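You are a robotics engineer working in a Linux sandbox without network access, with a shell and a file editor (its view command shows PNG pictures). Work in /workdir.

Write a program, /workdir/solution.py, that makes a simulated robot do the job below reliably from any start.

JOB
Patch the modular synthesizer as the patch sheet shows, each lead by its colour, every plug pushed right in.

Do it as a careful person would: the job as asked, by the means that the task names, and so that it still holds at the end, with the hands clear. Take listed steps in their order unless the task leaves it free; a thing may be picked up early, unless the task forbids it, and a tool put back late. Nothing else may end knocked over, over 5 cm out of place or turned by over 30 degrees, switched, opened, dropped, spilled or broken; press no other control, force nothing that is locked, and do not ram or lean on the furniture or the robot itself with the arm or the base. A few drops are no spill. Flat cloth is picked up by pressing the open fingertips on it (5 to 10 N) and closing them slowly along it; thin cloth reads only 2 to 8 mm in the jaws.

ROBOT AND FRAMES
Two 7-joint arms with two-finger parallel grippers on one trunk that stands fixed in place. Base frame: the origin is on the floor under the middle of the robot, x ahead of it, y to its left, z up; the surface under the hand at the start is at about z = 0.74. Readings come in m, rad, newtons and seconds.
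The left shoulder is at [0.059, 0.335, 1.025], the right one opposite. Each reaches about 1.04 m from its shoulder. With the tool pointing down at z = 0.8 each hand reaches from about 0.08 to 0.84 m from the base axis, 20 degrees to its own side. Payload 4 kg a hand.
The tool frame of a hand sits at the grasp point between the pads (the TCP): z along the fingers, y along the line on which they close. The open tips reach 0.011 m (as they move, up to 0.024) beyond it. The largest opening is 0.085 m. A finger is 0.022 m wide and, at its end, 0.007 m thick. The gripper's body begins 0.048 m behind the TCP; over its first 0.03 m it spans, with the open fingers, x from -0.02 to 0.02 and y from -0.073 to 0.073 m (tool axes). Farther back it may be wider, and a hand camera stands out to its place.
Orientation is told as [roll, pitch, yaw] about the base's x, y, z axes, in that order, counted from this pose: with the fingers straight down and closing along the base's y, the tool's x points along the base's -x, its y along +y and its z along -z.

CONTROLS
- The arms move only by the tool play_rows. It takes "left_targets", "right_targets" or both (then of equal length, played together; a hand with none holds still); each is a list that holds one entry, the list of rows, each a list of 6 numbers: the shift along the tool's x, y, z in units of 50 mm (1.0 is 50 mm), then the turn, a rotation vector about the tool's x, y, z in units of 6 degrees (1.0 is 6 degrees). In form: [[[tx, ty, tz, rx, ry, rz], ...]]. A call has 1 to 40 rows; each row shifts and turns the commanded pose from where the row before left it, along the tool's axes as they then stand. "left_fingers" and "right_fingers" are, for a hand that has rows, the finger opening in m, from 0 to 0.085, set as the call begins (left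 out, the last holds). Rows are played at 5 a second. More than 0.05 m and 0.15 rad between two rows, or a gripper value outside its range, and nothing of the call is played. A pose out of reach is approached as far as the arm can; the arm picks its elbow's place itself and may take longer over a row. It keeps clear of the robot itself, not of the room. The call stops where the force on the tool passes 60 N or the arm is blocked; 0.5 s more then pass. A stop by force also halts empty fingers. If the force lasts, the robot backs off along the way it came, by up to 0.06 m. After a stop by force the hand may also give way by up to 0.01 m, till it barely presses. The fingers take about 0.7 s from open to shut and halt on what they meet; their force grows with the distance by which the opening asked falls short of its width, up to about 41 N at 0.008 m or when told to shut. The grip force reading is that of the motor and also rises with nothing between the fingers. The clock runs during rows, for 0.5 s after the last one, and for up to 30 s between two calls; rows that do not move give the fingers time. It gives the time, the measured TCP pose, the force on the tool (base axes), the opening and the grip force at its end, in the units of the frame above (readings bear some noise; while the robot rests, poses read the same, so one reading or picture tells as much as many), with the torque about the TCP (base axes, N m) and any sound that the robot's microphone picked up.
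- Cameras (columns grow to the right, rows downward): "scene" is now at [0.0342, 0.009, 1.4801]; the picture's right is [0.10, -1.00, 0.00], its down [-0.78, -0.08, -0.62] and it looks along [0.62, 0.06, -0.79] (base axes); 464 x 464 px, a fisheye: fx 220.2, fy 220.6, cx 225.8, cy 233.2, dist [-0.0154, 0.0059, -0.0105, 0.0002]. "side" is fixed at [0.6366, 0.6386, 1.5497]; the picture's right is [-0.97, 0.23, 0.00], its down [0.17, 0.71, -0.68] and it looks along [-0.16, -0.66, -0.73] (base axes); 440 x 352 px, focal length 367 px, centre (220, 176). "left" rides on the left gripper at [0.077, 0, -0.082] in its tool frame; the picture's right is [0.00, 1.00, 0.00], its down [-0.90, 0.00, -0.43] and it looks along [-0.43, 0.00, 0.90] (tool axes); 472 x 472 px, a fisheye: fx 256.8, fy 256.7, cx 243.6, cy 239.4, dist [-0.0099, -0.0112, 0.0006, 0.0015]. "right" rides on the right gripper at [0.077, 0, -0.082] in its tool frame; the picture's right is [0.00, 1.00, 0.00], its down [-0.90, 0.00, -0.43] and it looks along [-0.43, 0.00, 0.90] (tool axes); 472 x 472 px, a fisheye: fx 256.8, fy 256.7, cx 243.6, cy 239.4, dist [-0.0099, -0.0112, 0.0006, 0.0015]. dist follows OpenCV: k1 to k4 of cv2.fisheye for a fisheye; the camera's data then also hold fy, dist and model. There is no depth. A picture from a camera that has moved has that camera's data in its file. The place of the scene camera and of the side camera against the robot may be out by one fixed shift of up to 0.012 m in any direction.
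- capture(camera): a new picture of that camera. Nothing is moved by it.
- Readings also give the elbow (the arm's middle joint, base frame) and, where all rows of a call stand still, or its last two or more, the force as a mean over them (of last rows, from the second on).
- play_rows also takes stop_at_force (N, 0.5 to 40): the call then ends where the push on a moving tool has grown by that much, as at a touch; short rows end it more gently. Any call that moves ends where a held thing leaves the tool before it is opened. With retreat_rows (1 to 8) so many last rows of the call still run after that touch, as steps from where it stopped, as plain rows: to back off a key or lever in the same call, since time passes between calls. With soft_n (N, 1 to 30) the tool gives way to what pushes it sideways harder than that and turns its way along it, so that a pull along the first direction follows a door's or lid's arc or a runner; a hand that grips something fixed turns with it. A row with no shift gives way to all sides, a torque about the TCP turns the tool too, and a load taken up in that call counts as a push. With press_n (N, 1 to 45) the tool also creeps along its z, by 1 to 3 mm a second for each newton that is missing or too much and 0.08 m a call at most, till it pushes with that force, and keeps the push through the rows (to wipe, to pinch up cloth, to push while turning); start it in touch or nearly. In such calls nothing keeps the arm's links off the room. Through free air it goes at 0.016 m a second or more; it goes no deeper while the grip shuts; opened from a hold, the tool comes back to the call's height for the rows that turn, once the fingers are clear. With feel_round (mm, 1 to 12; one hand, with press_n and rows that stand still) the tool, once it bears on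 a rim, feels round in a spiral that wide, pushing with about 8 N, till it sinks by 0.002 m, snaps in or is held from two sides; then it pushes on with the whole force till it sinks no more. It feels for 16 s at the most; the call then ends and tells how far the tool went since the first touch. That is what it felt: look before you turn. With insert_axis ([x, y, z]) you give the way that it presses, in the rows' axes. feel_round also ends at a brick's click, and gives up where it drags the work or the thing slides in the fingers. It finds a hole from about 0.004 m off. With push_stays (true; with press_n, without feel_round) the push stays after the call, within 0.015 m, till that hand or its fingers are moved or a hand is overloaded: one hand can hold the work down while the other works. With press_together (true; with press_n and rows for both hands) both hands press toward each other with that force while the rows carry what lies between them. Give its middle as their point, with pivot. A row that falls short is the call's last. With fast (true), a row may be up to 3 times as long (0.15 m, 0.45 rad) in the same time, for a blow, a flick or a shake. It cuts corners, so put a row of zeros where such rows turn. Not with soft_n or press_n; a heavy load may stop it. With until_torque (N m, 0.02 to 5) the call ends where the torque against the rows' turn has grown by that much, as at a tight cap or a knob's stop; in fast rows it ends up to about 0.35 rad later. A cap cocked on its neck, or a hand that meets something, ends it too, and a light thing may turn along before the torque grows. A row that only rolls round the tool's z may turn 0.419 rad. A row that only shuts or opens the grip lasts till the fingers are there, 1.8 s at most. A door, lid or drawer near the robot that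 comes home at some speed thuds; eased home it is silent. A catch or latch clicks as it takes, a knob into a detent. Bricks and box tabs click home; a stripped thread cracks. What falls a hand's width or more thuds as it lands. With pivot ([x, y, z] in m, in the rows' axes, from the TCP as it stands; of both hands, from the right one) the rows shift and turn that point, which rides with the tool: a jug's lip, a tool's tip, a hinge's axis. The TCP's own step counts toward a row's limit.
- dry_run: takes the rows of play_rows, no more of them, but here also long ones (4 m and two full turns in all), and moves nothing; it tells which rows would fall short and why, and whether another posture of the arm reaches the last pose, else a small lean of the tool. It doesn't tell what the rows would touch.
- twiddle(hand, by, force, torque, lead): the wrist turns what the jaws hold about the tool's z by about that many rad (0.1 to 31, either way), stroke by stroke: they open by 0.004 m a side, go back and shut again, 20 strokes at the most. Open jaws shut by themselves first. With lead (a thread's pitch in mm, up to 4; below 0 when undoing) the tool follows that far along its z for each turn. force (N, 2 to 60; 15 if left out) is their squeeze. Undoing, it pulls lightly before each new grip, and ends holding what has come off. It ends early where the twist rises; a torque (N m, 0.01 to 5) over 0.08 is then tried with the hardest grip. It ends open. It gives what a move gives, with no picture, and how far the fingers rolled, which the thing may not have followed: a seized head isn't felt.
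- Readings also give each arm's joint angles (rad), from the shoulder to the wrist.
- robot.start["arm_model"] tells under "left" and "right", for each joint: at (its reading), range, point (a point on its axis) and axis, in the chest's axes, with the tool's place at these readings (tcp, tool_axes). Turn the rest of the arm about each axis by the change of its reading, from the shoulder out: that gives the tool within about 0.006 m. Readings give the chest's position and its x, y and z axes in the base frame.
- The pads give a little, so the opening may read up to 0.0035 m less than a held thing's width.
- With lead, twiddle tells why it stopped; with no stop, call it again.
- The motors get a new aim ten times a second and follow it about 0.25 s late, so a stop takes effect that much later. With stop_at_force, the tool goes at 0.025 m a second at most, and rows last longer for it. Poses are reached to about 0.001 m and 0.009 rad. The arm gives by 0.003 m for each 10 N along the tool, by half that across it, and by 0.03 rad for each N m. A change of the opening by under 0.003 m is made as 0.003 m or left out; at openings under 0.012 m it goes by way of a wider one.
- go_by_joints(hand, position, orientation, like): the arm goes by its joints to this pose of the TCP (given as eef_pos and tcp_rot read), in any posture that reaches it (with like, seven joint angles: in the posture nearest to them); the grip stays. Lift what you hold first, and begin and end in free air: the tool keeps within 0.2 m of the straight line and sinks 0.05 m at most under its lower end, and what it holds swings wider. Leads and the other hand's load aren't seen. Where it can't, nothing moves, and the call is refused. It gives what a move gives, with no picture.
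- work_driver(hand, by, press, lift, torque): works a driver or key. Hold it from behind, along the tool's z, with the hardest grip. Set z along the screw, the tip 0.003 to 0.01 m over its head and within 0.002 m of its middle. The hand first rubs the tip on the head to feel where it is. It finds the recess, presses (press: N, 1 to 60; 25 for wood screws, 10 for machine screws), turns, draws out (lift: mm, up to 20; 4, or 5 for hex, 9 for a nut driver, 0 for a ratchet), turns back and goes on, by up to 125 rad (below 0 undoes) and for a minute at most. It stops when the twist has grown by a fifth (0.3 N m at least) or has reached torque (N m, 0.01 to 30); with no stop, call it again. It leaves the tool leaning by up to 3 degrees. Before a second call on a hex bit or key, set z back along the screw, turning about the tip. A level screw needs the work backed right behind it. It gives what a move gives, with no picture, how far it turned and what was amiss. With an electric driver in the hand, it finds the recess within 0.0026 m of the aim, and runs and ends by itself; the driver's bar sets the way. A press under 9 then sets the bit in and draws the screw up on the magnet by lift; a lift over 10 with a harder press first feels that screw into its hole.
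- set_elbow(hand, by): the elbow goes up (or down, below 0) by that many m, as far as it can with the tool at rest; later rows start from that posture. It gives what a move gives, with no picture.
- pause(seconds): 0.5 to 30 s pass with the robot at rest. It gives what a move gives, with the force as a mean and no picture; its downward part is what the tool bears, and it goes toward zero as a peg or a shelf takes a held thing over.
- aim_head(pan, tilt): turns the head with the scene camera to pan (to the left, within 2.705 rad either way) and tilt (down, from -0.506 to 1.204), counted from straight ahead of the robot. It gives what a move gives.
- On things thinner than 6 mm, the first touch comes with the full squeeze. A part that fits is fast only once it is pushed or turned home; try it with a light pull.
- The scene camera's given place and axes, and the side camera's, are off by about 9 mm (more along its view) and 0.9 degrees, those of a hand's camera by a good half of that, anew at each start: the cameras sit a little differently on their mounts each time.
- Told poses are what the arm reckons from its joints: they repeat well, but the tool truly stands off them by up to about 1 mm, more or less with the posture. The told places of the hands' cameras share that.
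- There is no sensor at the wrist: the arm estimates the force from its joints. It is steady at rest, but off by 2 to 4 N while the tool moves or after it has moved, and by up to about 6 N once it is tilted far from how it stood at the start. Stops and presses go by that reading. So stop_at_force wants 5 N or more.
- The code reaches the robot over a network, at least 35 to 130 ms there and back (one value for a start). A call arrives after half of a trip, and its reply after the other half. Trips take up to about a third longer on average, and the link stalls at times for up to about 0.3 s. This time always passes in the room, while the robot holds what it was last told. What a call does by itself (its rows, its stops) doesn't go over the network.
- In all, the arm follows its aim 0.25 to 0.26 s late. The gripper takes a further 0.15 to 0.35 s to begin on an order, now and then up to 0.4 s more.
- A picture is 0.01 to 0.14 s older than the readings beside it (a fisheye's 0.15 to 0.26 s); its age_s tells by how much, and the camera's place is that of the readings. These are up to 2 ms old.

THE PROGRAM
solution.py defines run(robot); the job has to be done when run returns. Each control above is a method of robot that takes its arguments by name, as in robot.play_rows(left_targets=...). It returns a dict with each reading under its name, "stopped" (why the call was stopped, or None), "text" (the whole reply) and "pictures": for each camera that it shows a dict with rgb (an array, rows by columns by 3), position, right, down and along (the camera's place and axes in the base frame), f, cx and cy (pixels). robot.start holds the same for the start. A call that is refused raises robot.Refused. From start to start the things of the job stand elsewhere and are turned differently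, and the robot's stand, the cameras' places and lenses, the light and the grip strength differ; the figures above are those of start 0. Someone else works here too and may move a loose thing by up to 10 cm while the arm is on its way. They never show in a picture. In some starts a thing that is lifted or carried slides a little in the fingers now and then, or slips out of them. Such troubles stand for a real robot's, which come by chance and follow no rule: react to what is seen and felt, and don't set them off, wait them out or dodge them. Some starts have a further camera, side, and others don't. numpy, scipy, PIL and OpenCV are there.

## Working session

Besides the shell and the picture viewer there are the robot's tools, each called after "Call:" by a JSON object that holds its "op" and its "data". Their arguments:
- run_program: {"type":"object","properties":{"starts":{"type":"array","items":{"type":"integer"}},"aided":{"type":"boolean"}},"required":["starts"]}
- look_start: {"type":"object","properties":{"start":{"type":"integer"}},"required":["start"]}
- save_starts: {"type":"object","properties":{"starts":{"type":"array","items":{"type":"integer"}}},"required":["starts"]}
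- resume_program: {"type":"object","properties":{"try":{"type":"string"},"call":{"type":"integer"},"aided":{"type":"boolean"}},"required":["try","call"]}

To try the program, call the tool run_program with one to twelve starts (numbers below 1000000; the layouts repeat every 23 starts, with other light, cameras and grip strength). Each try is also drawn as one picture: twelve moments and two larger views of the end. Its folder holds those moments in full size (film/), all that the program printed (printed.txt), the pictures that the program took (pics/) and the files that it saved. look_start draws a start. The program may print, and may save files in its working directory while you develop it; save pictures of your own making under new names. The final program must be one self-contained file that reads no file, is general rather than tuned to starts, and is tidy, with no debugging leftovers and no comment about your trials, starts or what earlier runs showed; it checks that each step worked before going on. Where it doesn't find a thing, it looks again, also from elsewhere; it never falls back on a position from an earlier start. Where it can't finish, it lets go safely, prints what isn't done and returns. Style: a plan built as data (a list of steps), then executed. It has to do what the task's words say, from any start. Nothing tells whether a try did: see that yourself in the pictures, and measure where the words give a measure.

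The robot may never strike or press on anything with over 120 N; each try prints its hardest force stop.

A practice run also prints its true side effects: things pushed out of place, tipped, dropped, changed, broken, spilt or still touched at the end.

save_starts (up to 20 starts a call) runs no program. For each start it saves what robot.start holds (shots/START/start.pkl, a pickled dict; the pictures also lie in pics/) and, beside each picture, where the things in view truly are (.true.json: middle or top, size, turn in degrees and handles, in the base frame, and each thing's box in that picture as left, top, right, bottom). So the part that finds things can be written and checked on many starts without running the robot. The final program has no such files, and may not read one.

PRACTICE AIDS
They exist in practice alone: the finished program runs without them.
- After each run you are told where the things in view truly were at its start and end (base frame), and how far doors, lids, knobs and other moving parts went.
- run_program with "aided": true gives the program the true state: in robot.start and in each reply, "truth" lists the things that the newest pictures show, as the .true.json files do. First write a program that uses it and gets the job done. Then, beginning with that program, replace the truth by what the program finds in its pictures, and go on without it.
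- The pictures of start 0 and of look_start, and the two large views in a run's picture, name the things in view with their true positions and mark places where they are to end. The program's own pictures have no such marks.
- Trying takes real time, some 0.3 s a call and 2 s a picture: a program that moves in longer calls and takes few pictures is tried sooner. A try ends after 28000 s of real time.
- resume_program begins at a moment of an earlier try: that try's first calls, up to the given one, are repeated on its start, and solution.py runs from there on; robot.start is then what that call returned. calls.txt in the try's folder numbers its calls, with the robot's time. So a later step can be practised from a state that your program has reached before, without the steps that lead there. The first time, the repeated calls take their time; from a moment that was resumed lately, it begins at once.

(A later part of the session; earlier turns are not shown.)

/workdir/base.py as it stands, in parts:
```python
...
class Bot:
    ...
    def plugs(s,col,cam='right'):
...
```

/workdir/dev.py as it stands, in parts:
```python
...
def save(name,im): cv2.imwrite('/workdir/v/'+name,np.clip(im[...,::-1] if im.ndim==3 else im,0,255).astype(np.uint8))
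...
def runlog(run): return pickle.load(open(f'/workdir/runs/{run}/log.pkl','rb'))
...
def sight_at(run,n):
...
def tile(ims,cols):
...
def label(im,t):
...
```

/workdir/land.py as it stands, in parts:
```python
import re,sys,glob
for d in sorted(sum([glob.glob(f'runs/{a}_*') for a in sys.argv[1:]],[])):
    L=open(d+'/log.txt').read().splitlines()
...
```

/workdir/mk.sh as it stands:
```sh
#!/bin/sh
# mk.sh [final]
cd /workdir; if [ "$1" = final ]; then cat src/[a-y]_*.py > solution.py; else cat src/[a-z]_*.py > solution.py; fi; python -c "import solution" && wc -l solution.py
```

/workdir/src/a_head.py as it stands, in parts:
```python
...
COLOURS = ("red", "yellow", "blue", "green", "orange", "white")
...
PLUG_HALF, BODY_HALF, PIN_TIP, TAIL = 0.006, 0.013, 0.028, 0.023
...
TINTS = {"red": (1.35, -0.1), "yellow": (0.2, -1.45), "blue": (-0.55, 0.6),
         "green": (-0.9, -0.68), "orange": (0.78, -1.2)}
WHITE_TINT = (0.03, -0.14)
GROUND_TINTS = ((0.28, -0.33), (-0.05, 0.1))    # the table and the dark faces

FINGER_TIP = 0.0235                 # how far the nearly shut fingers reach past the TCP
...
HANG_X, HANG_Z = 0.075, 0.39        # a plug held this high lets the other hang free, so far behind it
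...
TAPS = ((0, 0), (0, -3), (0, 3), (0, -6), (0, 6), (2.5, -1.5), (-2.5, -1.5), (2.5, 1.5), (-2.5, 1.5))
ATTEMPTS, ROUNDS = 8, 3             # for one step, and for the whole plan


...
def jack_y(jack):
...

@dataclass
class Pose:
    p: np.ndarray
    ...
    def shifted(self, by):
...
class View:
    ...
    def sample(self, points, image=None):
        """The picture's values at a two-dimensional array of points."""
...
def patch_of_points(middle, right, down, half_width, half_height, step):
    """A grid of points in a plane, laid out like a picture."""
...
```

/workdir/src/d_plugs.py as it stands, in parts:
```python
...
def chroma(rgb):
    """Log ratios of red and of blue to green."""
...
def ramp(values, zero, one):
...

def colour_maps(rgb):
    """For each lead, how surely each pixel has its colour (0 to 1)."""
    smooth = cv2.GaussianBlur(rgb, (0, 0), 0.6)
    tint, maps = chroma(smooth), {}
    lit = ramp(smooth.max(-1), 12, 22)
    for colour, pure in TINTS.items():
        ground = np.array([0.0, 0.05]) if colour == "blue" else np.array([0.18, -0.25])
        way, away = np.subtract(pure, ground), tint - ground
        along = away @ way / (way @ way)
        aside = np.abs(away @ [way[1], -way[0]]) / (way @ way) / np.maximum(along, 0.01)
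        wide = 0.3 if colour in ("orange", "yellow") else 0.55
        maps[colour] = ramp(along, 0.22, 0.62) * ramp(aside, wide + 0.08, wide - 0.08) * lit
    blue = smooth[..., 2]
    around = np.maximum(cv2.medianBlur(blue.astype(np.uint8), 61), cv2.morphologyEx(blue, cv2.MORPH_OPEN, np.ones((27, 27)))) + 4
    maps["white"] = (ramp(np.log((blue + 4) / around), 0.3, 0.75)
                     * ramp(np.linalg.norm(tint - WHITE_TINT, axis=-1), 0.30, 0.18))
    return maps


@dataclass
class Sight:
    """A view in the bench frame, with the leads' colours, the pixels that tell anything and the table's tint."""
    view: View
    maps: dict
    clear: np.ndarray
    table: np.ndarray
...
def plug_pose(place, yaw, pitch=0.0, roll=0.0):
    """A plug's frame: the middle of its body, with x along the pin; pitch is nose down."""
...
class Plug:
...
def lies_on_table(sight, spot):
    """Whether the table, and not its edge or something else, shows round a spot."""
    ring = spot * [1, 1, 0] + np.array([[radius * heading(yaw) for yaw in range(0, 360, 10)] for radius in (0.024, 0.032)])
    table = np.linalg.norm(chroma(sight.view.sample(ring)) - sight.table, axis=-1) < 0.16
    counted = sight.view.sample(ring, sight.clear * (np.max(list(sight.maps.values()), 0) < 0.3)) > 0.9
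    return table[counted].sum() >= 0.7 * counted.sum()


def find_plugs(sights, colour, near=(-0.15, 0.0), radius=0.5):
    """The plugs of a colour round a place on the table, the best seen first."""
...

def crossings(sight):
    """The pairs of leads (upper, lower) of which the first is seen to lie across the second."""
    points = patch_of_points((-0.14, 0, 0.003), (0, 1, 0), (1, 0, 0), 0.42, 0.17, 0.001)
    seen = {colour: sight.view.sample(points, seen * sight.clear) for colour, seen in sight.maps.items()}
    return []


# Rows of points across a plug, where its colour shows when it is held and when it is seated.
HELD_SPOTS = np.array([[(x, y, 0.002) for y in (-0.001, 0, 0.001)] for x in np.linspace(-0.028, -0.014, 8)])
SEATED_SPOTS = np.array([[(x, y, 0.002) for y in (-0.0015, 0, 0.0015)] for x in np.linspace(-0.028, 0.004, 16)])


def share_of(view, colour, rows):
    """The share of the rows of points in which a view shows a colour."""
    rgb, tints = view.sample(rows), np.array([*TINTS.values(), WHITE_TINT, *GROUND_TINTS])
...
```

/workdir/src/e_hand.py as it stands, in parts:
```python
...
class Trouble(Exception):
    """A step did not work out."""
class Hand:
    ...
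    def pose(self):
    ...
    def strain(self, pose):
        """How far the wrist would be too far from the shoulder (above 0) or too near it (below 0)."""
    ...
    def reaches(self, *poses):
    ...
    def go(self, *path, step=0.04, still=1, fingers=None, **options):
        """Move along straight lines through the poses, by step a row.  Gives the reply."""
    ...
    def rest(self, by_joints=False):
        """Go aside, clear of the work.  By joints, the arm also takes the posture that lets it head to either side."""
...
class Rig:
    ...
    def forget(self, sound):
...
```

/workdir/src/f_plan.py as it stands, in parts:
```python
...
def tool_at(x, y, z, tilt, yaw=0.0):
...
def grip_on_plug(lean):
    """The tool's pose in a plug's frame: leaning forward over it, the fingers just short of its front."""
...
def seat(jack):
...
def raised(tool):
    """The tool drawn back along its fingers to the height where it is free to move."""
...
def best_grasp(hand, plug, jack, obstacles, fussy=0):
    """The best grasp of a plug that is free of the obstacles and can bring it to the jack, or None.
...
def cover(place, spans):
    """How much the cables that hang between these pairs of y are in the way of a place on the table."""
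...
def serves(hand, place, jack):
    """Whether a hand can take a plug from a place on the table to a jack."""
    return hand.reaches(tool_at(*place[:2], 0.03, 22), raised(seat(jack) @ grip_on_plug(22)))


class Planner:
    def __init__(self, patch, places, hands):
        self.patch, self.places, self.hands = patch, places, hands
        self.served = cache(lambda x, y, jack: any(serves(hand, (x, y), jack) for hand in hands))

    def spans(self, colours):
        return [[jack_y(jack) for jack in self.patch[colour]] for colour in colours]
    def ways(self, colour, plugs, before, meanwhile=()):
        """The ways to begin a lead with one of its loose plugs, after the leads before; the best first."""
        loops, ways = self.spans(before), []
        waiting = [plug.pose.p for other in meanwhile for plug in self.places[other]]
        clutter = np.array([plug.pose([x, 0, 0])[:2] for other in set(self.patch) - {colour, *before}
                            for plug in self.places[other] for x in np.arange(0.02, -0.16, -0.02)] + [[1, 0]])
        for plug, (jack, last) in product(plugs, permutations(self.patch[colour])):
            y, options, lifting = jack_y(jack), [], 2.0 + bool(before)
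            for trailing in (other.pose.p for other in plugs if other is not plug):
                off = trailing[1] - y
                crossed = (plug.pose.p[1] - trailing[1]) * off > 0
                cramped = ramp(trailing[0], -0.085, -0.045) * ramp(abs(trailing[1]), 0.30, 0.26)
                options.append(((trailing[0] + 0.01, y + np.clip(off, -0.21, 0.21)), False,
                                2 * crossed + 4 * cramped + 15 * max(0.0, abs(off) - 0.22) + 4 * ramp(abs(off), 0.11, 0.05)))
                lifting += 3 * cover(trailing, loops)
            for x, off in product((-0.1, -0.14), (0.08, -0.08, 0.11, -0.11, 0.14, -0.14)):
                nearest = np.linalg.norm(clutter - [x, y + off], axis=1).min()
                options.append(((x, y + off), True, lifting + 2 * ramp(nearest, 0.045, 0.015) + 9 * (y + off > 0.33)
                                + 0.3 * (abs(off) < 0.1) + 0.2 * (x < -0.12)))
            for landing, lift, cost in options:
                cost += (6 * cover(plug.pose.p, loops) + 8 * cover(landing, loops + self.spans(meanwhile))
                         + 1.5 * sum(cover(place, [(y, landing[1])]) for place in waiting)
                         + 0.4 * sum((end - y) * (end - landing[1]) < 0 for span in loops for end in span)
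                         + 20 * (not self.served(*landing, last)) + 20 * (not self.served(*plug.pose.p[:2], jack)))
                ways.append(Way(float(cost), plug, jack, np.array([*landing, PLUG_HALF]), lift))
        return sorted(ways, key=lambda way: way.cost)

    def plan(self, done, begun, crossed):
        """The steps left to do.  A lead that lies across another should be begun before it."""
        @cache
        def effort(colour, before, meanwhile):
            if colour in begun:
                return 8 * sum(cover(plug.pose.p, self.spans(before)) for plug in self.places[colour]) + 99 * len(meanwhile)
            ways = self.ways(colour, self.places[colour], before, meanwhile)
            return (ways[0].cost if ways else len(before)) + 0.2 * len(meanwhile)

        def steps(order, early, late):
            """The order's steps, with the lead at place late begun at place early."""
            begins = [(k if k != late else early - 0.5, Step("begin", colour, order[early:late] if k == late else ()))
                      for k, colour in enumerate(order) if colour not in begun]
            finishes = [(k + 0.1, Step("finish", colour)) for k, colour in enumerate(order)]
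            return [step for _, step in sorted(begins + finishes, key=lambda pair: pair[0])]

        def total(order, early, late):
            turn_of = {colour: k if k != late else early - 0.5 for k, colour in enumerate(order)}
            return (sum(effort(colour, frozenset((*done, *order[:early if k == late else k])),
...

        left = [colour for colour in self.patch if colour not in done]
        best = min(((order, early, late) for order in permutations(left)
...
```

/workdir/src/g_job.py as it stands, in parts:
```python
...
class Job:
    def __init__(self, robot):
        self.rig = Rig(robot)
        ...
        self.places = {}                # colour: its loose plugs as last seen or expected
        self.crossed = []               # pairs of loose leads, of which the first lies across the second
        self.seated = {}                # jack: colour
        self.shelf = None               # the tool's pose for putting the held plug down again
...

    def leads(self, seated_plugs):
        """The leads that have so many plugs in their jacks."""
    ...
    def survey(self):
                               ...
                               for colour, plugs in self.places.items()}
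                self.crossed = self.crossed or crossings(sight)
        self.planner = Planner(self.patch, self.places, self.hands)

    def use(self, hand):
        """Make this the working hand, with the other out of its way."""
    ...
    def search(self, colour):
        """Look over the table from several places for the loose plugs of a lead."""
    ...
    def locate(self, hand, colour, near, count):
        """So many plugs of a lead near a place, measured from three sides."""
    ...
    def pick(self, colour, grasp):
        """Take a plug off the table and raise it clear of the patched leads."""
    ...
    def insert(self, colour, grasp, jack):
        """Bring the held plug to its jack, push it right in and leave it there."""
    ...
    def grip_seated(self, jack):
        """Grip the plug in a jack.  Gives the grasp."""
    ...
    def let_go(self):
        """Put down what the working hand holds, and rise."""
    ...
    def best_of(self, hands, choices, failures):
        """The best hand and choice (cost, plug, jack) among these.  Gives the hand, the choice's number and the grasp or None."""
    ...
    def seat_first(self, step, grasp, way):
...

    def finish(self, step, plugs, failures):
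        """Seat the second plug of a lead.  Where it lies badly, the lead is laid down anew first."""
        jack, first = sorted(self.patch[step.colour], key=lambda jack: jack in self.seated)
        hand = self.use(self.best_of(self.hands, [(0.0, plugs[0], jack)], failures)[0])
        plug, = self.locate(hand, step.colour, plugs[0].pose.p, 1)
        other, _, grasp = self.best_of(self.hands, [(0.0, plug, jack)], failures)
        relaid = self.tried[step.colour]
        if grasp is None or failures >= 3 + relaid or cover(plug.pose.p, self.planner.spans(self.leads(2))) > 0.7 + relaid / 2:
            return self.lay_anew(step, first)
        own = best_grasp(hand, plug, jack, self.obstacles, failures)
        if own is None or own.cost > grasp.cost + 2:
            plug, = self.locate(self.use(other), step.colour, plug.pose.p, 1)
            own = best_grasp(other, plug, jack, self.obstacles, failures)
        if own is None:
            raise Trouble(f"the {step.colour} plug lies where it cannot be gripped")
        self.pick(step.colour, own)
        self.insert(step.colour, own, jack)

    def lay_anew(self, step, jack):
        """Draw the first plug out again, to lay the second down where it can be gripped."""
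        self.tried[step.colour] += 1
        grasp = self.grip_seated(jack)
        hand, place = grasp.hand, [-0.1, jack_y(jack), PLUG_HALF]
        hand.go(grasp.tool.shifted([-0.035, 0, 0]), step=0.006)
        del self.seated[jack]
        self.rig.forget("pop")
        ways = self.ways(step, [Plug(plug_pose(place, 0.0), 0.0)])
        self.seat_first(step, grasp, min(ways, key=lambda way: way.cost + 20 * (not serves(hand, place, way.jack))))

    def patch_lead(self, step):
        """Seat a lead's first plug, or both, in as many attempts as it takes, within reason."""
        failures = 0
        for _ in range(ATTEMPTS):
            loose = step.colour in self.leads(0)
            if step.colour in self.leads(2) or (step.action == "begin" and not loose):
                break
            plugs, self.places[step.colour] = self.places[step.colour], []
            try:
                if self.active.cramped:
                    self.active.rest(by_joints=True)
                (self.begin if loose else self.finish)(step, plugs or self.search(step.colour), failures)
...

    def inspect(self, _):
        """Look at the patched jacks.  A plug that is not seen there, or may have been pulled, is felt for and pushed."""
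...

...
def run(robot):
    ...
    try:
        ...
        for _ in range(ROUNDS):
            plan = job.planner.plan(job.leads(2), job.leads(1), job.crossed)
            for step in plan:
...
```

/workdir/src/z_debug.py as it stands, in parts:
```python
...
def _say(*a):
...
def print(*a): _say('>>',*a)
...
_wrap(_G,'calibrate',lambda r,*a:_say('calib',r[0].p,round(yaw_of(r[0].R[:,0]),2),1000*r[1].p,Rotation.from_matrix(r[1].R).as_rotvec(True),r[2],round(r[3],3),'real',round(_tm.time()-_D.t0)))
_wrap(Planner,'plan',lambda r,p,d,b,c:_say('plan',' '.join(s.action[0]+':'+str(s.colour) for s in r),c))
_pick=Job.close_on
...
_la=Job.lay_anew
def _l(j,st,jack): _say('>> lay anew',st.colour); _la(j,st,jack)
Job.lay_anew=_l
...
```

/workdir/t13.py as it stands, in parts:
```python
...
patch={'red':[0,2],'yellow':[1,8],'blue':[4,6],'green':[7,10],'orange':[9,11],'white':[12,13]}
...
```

View /workdir/v/s.png

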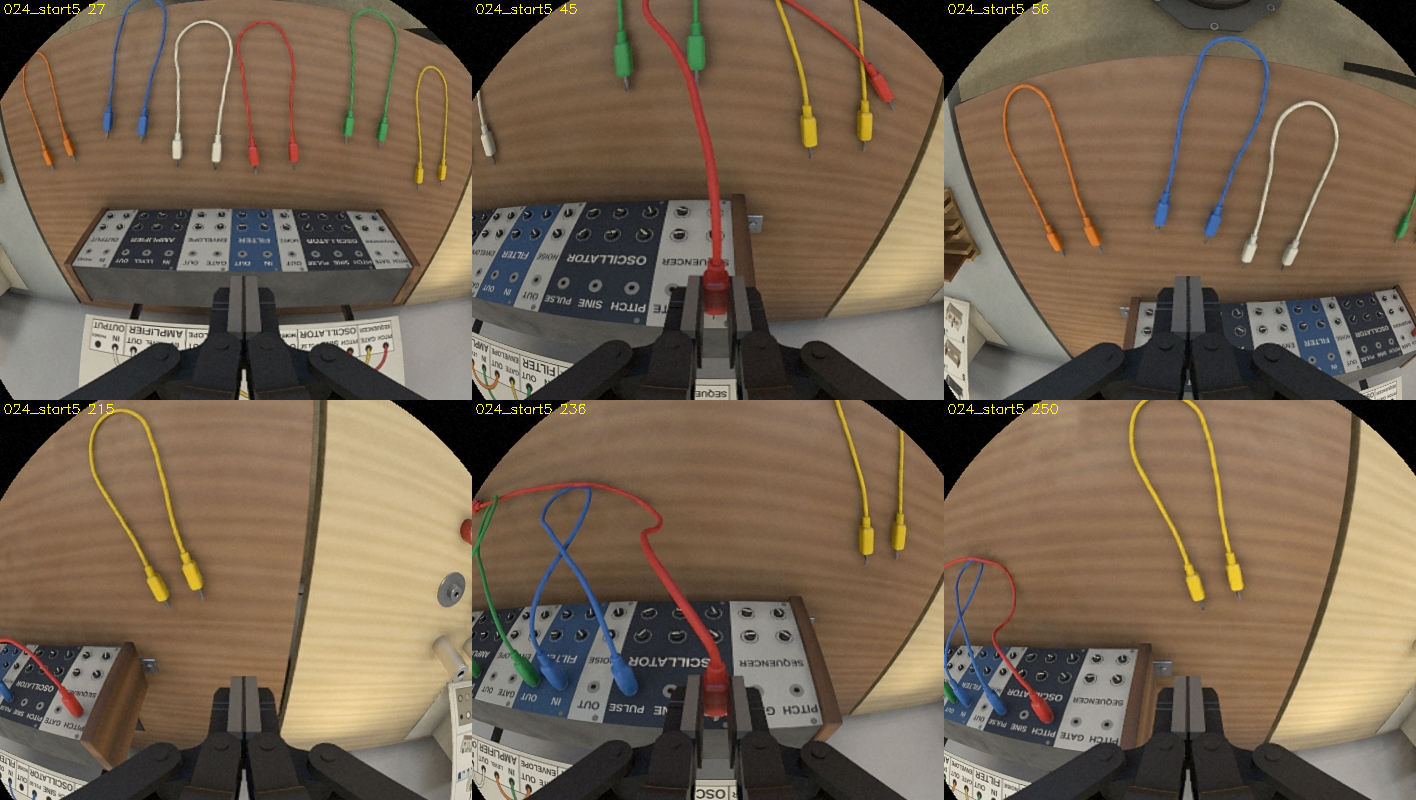

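```bash
cd /workdir && python - <<'E'
import re
def sub(f,a,b):
    s=open(f).read(); assert s.count(a)==1,(f,a,s.count(a)); open(f,'w').write(s.replace(a,b))
d='src/d_plugs.py'
sub(d,'''    blue = smooth[..., 2]
    around =''','''    red, green, blue = np.moveaxis(smooth, -1, 0)
    warmth = np.maximum(red - blue, 1)      # a highlight pales orange and yellow toward the table's tint, but keeps this
    vivid = ramp(warmth / (cv2.medianBlur(warmth.astype(np.uint8), 61) + 6), 1.4, 1.8) * ramp(warmth, 40, 60)
    for colour, hue in (("orange", 0.38), ("yellow", 0.8)):
        maps[colour] = np.maximum(maps[colour], vivid * ramp(np.abs((green - blue) / warmth - hue), 0.17, 0.12))
    around =''')
sub(d,'''    counted = sight.view.sample(ring, sight.clear * (np.max(list(sight.maps.values()), 0) < 0.3)) > 0.9
    return table[counted].sum() >= 0.7 * counted.sum()''','''    counted = sight.view.sample(ring, sight.clear * (np.max([sight.maps[colour] for colour in TINTS], 0) < 0.3)) > 0.9
    return table[counted].sum() >= 0.6 * counted.sum()''')
sub(d,'''    seen = {colour: sight.view.sample(points, seen * sight.clear) for colour, seen in sight.maps.items()}
    return []''','''    seen = {colour: cv2.morphologyEx(np.uint8(sight.view.sample(points, seen * sight.clear) > 0.4), cv2.MORPH_OPEN, np.ones((2, 2)))
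            for colour, seen in sight.maps.items()}
    disc = cv2.getStructuringElement(cv2.MORPH_ELLIPSE, (25, 25))
    gaps = {colour: cv2.morphologyEx(mask, cv2.MORPH_CLOSE, disc) > cv2.dilate(mask, np.ones((3, 3))) for colour, mask in seen.items()}
    hides = {(upper, lower): int(seen[upper][gaps[lower]].sum()) for upper, lower in permutations(seen, 2)}
    return [(upper, lower) for (upper, lower), area in hides.items() if area > 3 + 2 * hides[lower, upper]]''')
E
cat > t16.py <<'E'
exec(open('dev.py').read())
ims=[]
for d in sorted(sum([glob.glob(f'runs/{a}_*') for a in sys.argv[1:]],[])):
    r=d[5:]; e=next(e for e in runlog(r) if e['kind']=='find'); s=sight_at(r,e['ns'][0])
    c=crossings(s); print(r,c,{k:[round(float(p.overlap),2) for p in find_plugs([s],k)] for k in COLOURS})
    points = patch_of_points((-0.14, 0, 0.003), (0, 1, 0), (1, 0, 0), 0.45, 0.17, 0.001)
    ims.append(label(s.view.sample(points)*1.2,r+str(c)))
save('s.png',cv2.resize(tile(ims,2),None,fx=.8,fy=.8,interpolation=cv2.INTER_AREA))
E
python t16.py 024
```

```text
024_start0 [] {'red': [0.9, 0.86], 'yellow': [0.85, 0.85], 'blue': [0.83, 0.8], 'green': [0.84, 0.82], 'orange': [0.85, 0.84], 'white': [0.81, 0.81]}
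024_start1 [] {'red': [0.87, 0.87], 'yellow': [0.84, 0.84], 'blue': [0.76, 0.75], 'green': [0.83, 0.82], 'orange': [0.84, 0.83, 0.81, 0.81], 'white': [0.81, 0.78]}
024_start2 [] {'red': [0.86, 0.84], 'yellow': [0.84, 0.82], 'blue': [0.8, 0.76], 'green': [0.81, 0.8], 'orange': [0.85, 0.83, 0.81, 0.8, 0.74], 'white': [0.81, 0.75]}
024_start3 [] {'red': [0.87, 0.86], 'yellow': [0.85, 0.84], 'blue': [0.79, 0.77], 'green': [0.81, 0.81], 'orange': [0.85, 0.84, 0.84, 0.78], 'white': [0.82, 0.8]}
024_start4 [] {'red': [0.86, 0.84], 'yellow': [0.85, 0.84], 'blue': [0.84, 0.83], 'green': [0.83, 0.79], 'orange': [0.85, 0.84], 'white': [0.8, 0.74]}
024_start5 [] {'red': [0.88, 0.88], 'yellow': [0.85, 0.84], 'blue': [0.8, 0.79], 'green': [0.82, 0.82], 'orange': [0.87, 0.84, 0.84, 0.79], 'white': [0.82, 0.81]}
```

View /workdir/v/s.png

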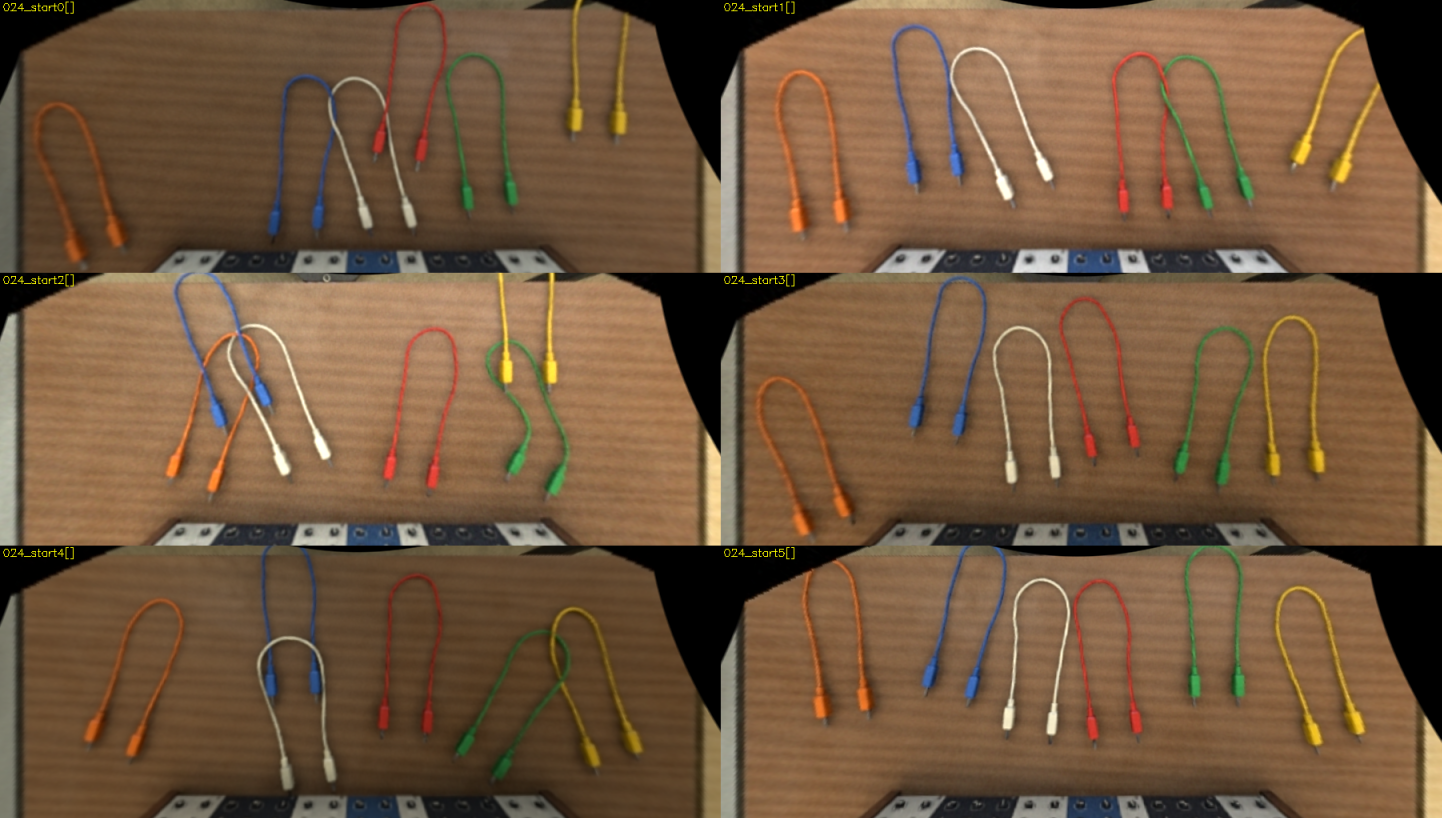

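```bash
cd /workdir && cat > ed.py <<'E'
def sub(f,a,b):
    s=open(f).read(); assert s.count(a)==1,(f,a,s.count(a)); open(f,'w').write(s.replace(a,b))
def between(f,a,b,new):
    s=open(f).read(); i=s.index(a); j=s.index(b,i); open(f,'w').write(s[:i]+new+s[j:])
A,B,C,D,E_,F,G,Z=['src/'+n for n in 'a_head.py b_panel.py c_sheet.py d_plugs.py e_hand.py f_plan.py g_job.py z_debug.py'.split()]
E
python - <<'E'
from ed import *
between(D,'def colour_maps','@dataclass\nclass Sight','''def colour_maps(rgb):
    """For each lead, how surely each pixel has its colour (0 to 1)."""
    smooth = cv2.GaussianBlur(rgb, (0, 0), 0.6)
    red, green, blue = np.moveaxis(smooth, -1, 0)
    tint, maps = chroma(smooth), {}
    lit = ramp(smooth.max(-1), 12, 22)
    warmth = np.maximum(red - blue, 1)
    vivid = ramp(warmth / (cv2.medianBlur(warmth.astype(np.uint8), 61) + 6), 1.4, 1.8) * ramp(warmth, 40, 60)
    for colour, pure in TINTS.items():
        ground = np.array([0.0, 0.05]) if colour == "blue" else np.array([0.18, -0.25])
        way, away = np.subtract(pure, ground), tint - ground
        along = away @ way / (way @ way)
        aside = np.abs(away @ [way[1], -way[0]]) / (way @ way) / np.maximum(along, 0.01)
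        wide = 0.3 if colour in HUES else 0.55
        maps[colour] = ramp(along, 0.22, 0.62) * ramp(aside, wide + 0.08, wide - 0.08) * lit
        if colour in HUES:
            glint = vivid * ramp(along, 0.2, 0.28) * ramp(np.abs((green - blue) / warmth - HUES[colour]), 0.17, 0.12)
            maps[colour] = np.maximum(maps[colour], glint)
    around = np.maximum(cv2.medianBlur(blue.astype(np.uint8), 61), cv2.morphologyEx(blue, cv2.MORPH_OPEN, np.ones((27, 27)))) + 4
    maps["white"] = (ramp(np.log((blue + 4) / around), 0.3, 0.75)
                     * ramp(np.linalg.norm(tint - WHITE_TINT, axis=-1), 0.30, 0.18))
    return maps


''')
sub(A,'''WHITE_TINT = (0.03, -0.14)
''','''WHITE_TINT = (0.03, -0.14)
HUES = {"orange": 0.38, "yellow": 0.8}          # green between blue (0) and red (1), which a highlight leaves as it is
''')
between(D,'def crossings','# Rows of points','''def crossings(sight):
    """The pairs of leads (upper, lower) of which the first is seen to lie across the second, parting its line."""
    points = patch_of_points((-0.14, 0, 0.003), (0, 1, 0), (1, 0, 0), 0.42, 0.17, 0.001)
    rgb, clear = sight.view.sample(points), sight.view.sample(points, sight.clear)
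    seen = np.array([sight.view.sample(points, sight.maps[colour]) for colour in COLOURS])
    shown = {colour: np.uint8((seen.argmax(0) == k) & (seen[k] * clear > 0.5)) for k, colour in enumerate(COLOURS)}
    disc = cv2.getStructuringElement(cv2.MORPH_ELLIPSE, (25, 25))
    gaps = {colour: cv2.morphologyEx(mask, cv2.MORPH_CLOSE, disc) > mask for colour, mask in shown.items()}
    hides = {(upper, lower): int(shown[upper][gaps[lower]].sum()) for upper, lower in permutations(COLOURS, 2)}
    globals()['DBG'] = shown, {k: v for k, v in hides.items() if v}
    return [(upper, lower) for (upper, lower), area in hides.items() if area > 3 + 2 * hides[lower, upper]]


''')
E
cat >> t16.py <<'E'
E
cat > t16.py <<'E'
exec(open('dev.py').read())
ims=[]
PAL=dict(red=(255,0,0),yellow=(255,255,0),blue=(40,90,255),green=(0,200,0),orange=(255,130,0),white=(255,255,255))
for d in sorted(sum([glob.glob(f'runs/{a}_*' if '_' not in a else f'runs/{a}') for a in sys.argv[1:]],[])):
    r=d[5:]; e=next(e for e in runlog(r) if e['kind']=='find'); s=sight_at(r,e['ns'][0])
    c=crossings(s); print(r,c,DBG[1],{k:len(find_plugs([s],k)) for k in COLOURS if len(find_plugs([s],k))!=2})
    im=sum(m[...,None]*np.array(PAL[k]) for k,m in DBG[0].items())
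    ims.append(label(im,r+str(c)))
save('s.png',tile(ims,2))
E
python t16.py 024
```

```text
024_start0 [] {} {}
024_start1 [] {} {}
024_start2 [] {} {}
024_start3 [('yellow', 'orange')] {('yellow', 'orange'): 4} {}
024_start4 [] {} {}
024_start5 [] {} {}
```

View /workdir/v/s.png

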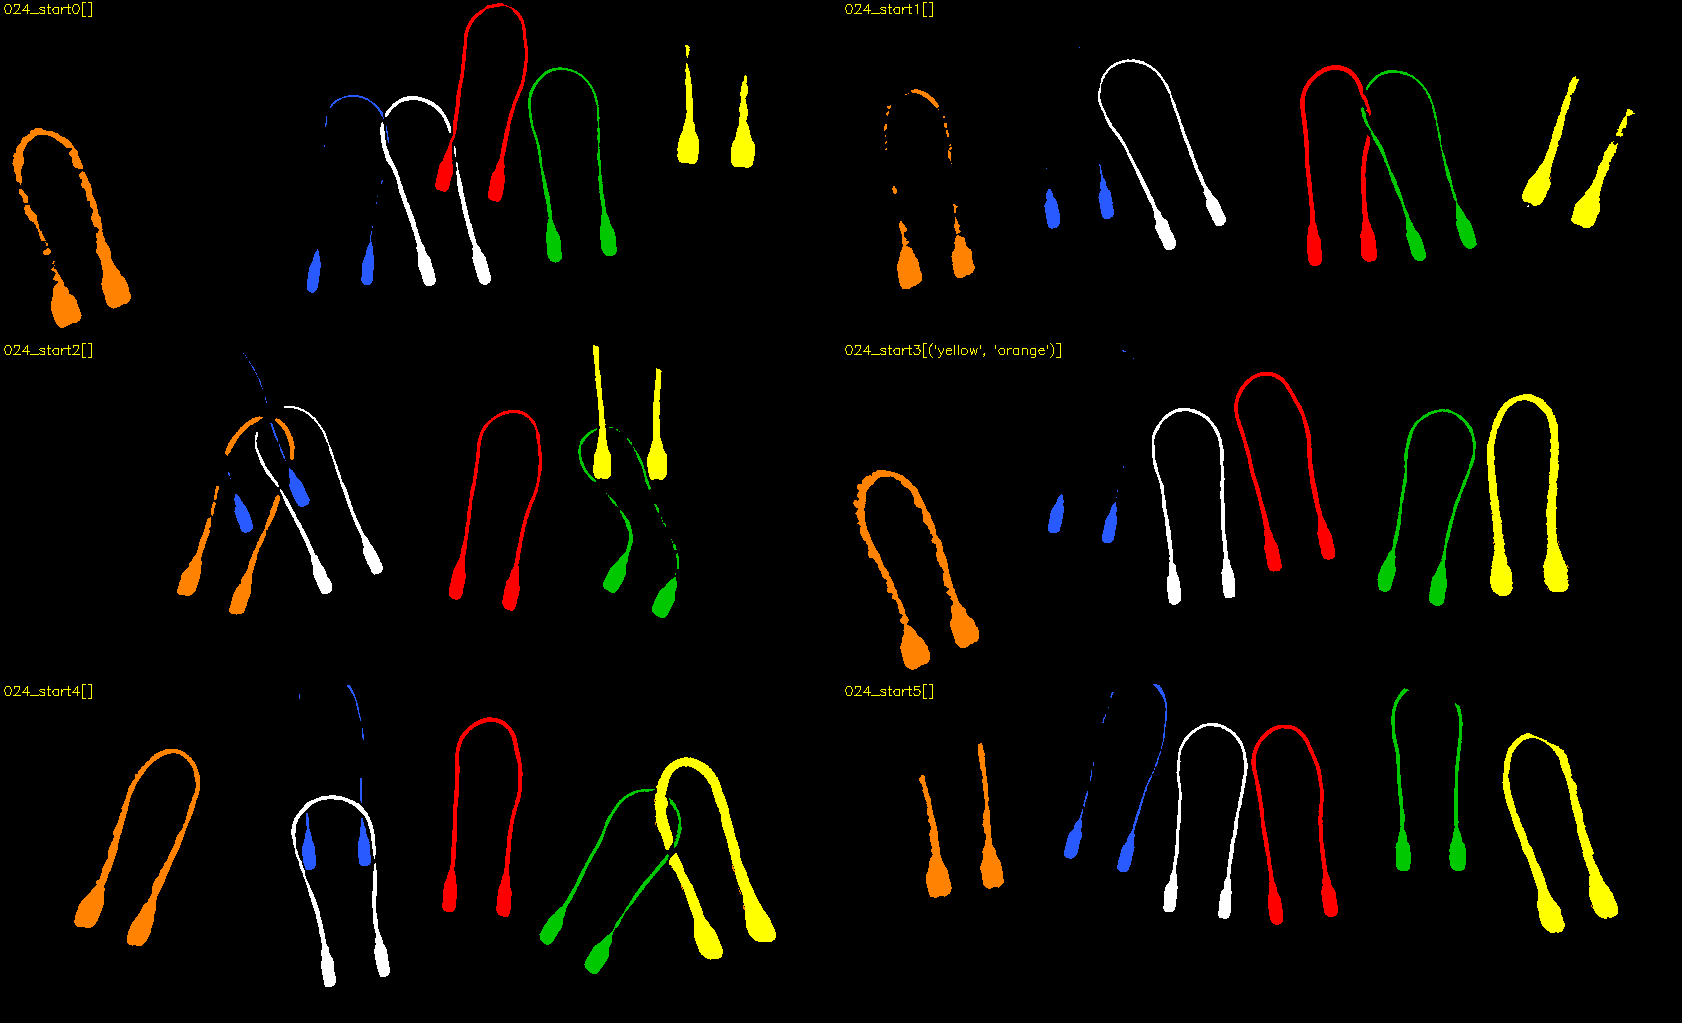

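```bash
cd /workdir && python - <<'E'
from ed import *
between(D,'def crossings','# Rows of points','')
sub(G,'''        self.crossed = []               # pairs of loose leads, of which the first lies across the second
''','')
sub(G,'''                self.crossed = self.crossed or crossings(sight)
''','')
sub(G,'job.leads(1), job.crossed)','job.leads(1))')
sub(Z,"lambda r,p,d,b,c:_say('plan',' '.join(s.action[0]+':'+str(s.colour) for s in r),c)","lambda r,p,d,b:_say('plan',' '.join(s.action[0]+':'+str(s.colour) for s in r))")
sub(F,'''    def plan(self, done, begun, crossed):
        """The steps left to do.  A lead that lies across another should be begun before it."""''','''    def plan(self, done, begun):
        """The steps left to do."""''')
between(F,'            turn_of = {','        left = [colour','''            return sum(effort(colour, frozenset((*done, *order[:early if k == late else k])),
                              frozenset(order[early:late] if k == late else ())) for k, colour in enumerate(order))

''')
# reach-aware landings
sub(F,'''    return hand.reaches(tool_at(*place[:2], 0.03, 22), raised(seat(jack) @ grip_on_plug(22)))
''','''    return any(hand.reaches(plug_pose([*place[:2], PLUG_HALF], 0.0) @ grip, raised(seat(jack) @ grip))
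               for grip in (grip_on_plug(22), grip_on_plug(42)))


def dangles(hand, x, y):
    """Whether a hand can hold a lead so that its other plug hangs over a place on the table."""
    return abs(hand.strain(plug_pose([x + HANG_X, y, HANG_Z], 0.0) @ grip_on_plug(22))) < 0.03
''')
sub(F,'''        self.served = cache(lambda x, y, jack: any(serves(hand, (x, y), jack) for hand in hands))
''','''        self.served = cache(lambda x, y, jack: any(serves(hand, (x, y), jack) for hand in hands))
        self.dangled = cache(lambda x, y: any(dangles(hand, x, y) for hand in hands))
''')
sub(F,'''                                + 0.3 * (abs(off) < 0.1) + 0.2 * (x < -0.12)))''','''                                + 0.3 * (abs(off) < 0.1) + 0.2 * (x < -0.12) + 9 * (not self.dangled(x, y + off))))''')
# lay anew after repeated failures
between(G,'    def finish(self','    def inspect','''    def finish(self, step, plugs, failures):
        """Seat the second plug of a lead.  Where it lies badly, the lead is laid down anew first."""
        jack, = (jack for jack in self.patch[step.colour] if jack not in self.seated)
        hand = self.use(self.best_of(self.hands, [(0.0, plugs[0], jack)], failures)[0])
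        plug, = self.locate(hand, step.colour, plugs[0].pose.p, 1)
        other, _, grasp = self.best_of(self.hands, [(0.0, plug, jack)], failures)
        if grasp is None or cover(plug.pose.p, self.planner.spans(self.leads(2))) > 0.7 + self.tried[step.colour] / 2:
            return self.lay_anew(step)
        own = best_grasp(hand, plug, jack, self.obstacles, failures)
        if own is None or own.cost > grasp.cost + 2:
            plug, = self.locate(self.use(other), step.colour, plug.pose.p, 1)
            own = best_grasp(other, plug, jack, self.obstacles, failures)
        if own is None:
            raise Trouble(f"the {step.colour} plug lies where it cannot be gripped")
        self.pick(step.colour, own)
        self.insert(step.colour, own, jack)

    def lay_anew(self, step):
        """Draw the first plug out again, to lay the second down where it can be gripped."""
        self.tried[step.colour] += 1
        jack, = (jack for jack in self.patch[step.colour] if jack in self.seated)
        grasp = self.grip_seated(jack)
        hand, place = grasp.hand, [-0.1, jack_y(jack), PLUG_HALF]
        hand.go(grasp.tool.shifted([-0.035, 0, 0]), step=0.006)
        del self.seated[jack]
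        self.rig.forget("pop")
        ways = self.ways(step, [Plug(plug_pose(place, 0.0), 0.0)])
        self.seat_first(step, grasp, min(ways, key=lambda way: way.cost + 20 * (not serves(hand, place, way.jack))))

    def patch_lead(self, step):
        """Seat a lead's first plug, or both, in as many attempts as it takes, within reason."""
        failures = 0
        for _ in range(ATTEMPTS):
            loose = step.colour in self.leads(0)
            if step.colour in self.leads(2) or (step.action == "begin" and not loose):
                break
            plugs, self.places[step.colour] = self.places[step.colour], []
            try:
                if self.active.cramped:
                    self.active.rest(by_joints=True)
                if not loose and failures >= PATIENCE:
                    failures = 0
                    self.lay_anew(step)
                else:
                    (self.begin if loose else self.finish)(step, plugs or self.search(step.colour), failures)
            except Trouble as trouble:
                print(trouble)
                failures += 1
                self.let_go()

''')
sub(A,'''ATTEMPTS, ROUNDS = 8, 3             # for one step, and for the whole plan
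''','''ATTEMPTS, ROUNDS = 10, 3            # for one step, and for the whole plan
PATIENCE = 3                        # failures with a second plug before its lead is laid down anew
''')
sub(Z,"def _l(j,st,jack): _say('>> lay anew',st.colour); _la(j,st,jack)","def _l(j,st): _say('>> lay anew',st.colour); _la(j,st)")
E
./mk.sh; cat t13.py; python lg.py 024_start4 455 470 | cut -c1-250
```

```text
1378 solution.py
from dev import *
import time
H=pickle.load(open('homes.pkl','rb'))
patch={'red':[0,2],'yellow':[1,8],'blue':[4,6],'green':[7,10],'orange':[9,11],'white':[12,13]}
for s,h in H.items():
    b=Pose(*h['bench']); hands=[Hand(None,n,b) for n in HANDS]
    hands=[x for x in hands if x.strain(tool_at(-0.05,0.1*x.side,HOVER_Z,25))<=0]
    places={c:[Plug(plug_pose(q,a),.8) for q in p] for c,(p,a) in h['leads'].items()}
    t=time.time(); P=Planner(patch,places,hands); plan=P.plan([],[],[]); done=[]; out=[]; tot=0
    for st in plan:
        if st.action=='begin':
            w=P.ways(st.colour,places[st.colour],done,st.meanwhile)[0]; tot+=w.cost
            out.append(f"{st.colour[0].upper() if st.meanwhile else st.colour[0]}{w.jack}{'^%d'%(1000*w.landing[1]) if w.lift else ''}:{w.cost:.1f}"+(f"[{len(st.meanwhile)}]" if st.meanwhile else ''))
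        elif st.action=='finish': done.append(st.colour)
    print(s,''.join(x.name[0] for x in hands),f'{tot:.1f}',' '.join(out),f'{time.time()-t:.1f}s')
[831s c457] find orange [453, 455, 457] (-78.7,-321.8,7.3) y-64.5 p0.7 ov 0.62 TRUE 
[831s c457] settled (-78.7,-321.8,6.0) y-64.5 p0.0 
[831s c457] pick right orange lean 22.0 cost 0.7 q [-1.4 0.4 -0.6 1.9 -2.7 -0.6 -0.2]
[850s c462] gripped 0.0167 tool err [ 0.1 -0. 0.4]
[854s c464] play row 6 (right hand): the held thing left the tool (-68.8,-142.4,141.0) y-25.0 p-0.0 [-1 -1 0] TRUE 
[854s c464] >> the right hand did not get where it was sent: stop r6 the held thing left the tool
[857s c467] find orange [467] (-33.7,-223.6,6.0) y-26.2 p-0.0 ov 0.85 | (-10.3,-165.9,6.0) y165.3 p-0.0 ov 0.75 TRUE 
```

```bash
cd /workdir && sed -i 's/P.plan(\[\],\[\],\[\])/P.plan([],[])/' t13.py && python t13.py
```

```text
0 lr 11.7 G10^-230:5.0[3] w12^-260:2.0 r0:0.0 b4^-50:3.4 y1:0.4 o11:0.9 7.9s
1 lr 13.1 R0^320:7.2[4] b6:0.6 w13:0.0 g7:4.0 y1:0.0 o11:1.3 7.9s
2 lr 19.6 R0^320:7.2[5] b6:0.0 w13:0.0 o11^-39:8.0 g7:2.5 y8:1.9 8.0s
3 lr 13.5 R0^320:6.8[4] b6:0.2 w12:0.8 g7^-80:4.9 y1:0.0 o11:0.8 8.0s
4 r 13.8 G10^-230:8.3[3] r0:1.3 b4:0.0 w12^-39:3.0 y1:0.4 o11:0.8 7.8s
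5 lr 8.2 R0^320:5.4[3] b6:0.0 w12:0.0 g7:1.6 y1:0.4 o11:0.8 8.0s
6 l 10.6 W13^-320:4.8[3] g7:0.0 r0:3.6 b6:1.1 y1:0.4 o11:0.8 7.7s
7 lr 7.3 R0^320:3.9[3] b6:0.0 w12:0.8 g7:0.8 y1:0.4 o11:1.4 7.9s
8 lr 10.3 G7^-80:7.2[3] r0:0.0 b6:0.0 w12:0.0 y1:1.6 o11:1.5 7.3s
9 lr 13.6 G10^-200:2.4[1] r2:0.0 b6:1.7 w12^-229:8.2 y1:0.4 o11:0.8 8.0s
10 lr 8.8 R0^320:4.9[3] b6:0.8 w13:0.0 g7:1.3 y1:0.4 o11:1.3 7.5s
11 lr 11.3 R0^320:4.5[3] b6:0.0 w12^-39:3.0 g7:2.6 y1:0.4 o11:0.8 7.9s
12 lr 13.9 R0^320:4.3[4] w13:0.5 g7:0.1 b4^200:6.5 y8:1.7 o11:0.8 7.7s
13 lr 19.2 G10^-230:7.5[3] r0:0.0 b6:2.4 w13:2.3 y1^290:6.1 o11:0.8 7.2s
14 lr 10.7 R0^320:5.1[4] b6:0.5 w13:0.6 g7:1.8 y8:1.5 o11:1.1 6.6s
15 lr 17.6 R2^260:5.2[4] b4^-20:2.9 w13:0.0 o11^-39:6.3 g7:2.8 y1:0.4 8.4s
16 lr 18.1 R0^320:5.6[4] w13:0.8 g7:0.0 b6^140:7.7 y1^290:3.0 o11:1.0 8.5s
17 lr 13.9 R0^320:3.9[3] b6:1.8 w13:0.7 g7^-80:5.6 y1:0.4 o11:1.5 8.4s
18 lr 17.2 R0^320:5.9[4] w12^-39:2.0 g7:2.4 b6^140:6.0 y1:0.1 o11:0.8 7.9s
19 lr 12.8 G10^-230:8.5[3] r0:0.1 b6:0.0 w12^-39:3.0 y1:0.4 o11:0.8 7.9s
20 lr 13.5 G7^-80:6.3[3] r0^69:2.0 b6:0.3 w12^-39:3.6 y1:0.4 o11:0.8 7.6s
21 l 10.4 R0^320:6.3[3] b6:0.0 w12:1.7 g7:1.2 y1:0.4 o11:0.8 7.6s
22 lr 12.8 R0^290:5.5[3] b4^230:2.2 w12:0.0 g7^-80:3.4 y1:0.5 o11:1.2 7.8s
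```

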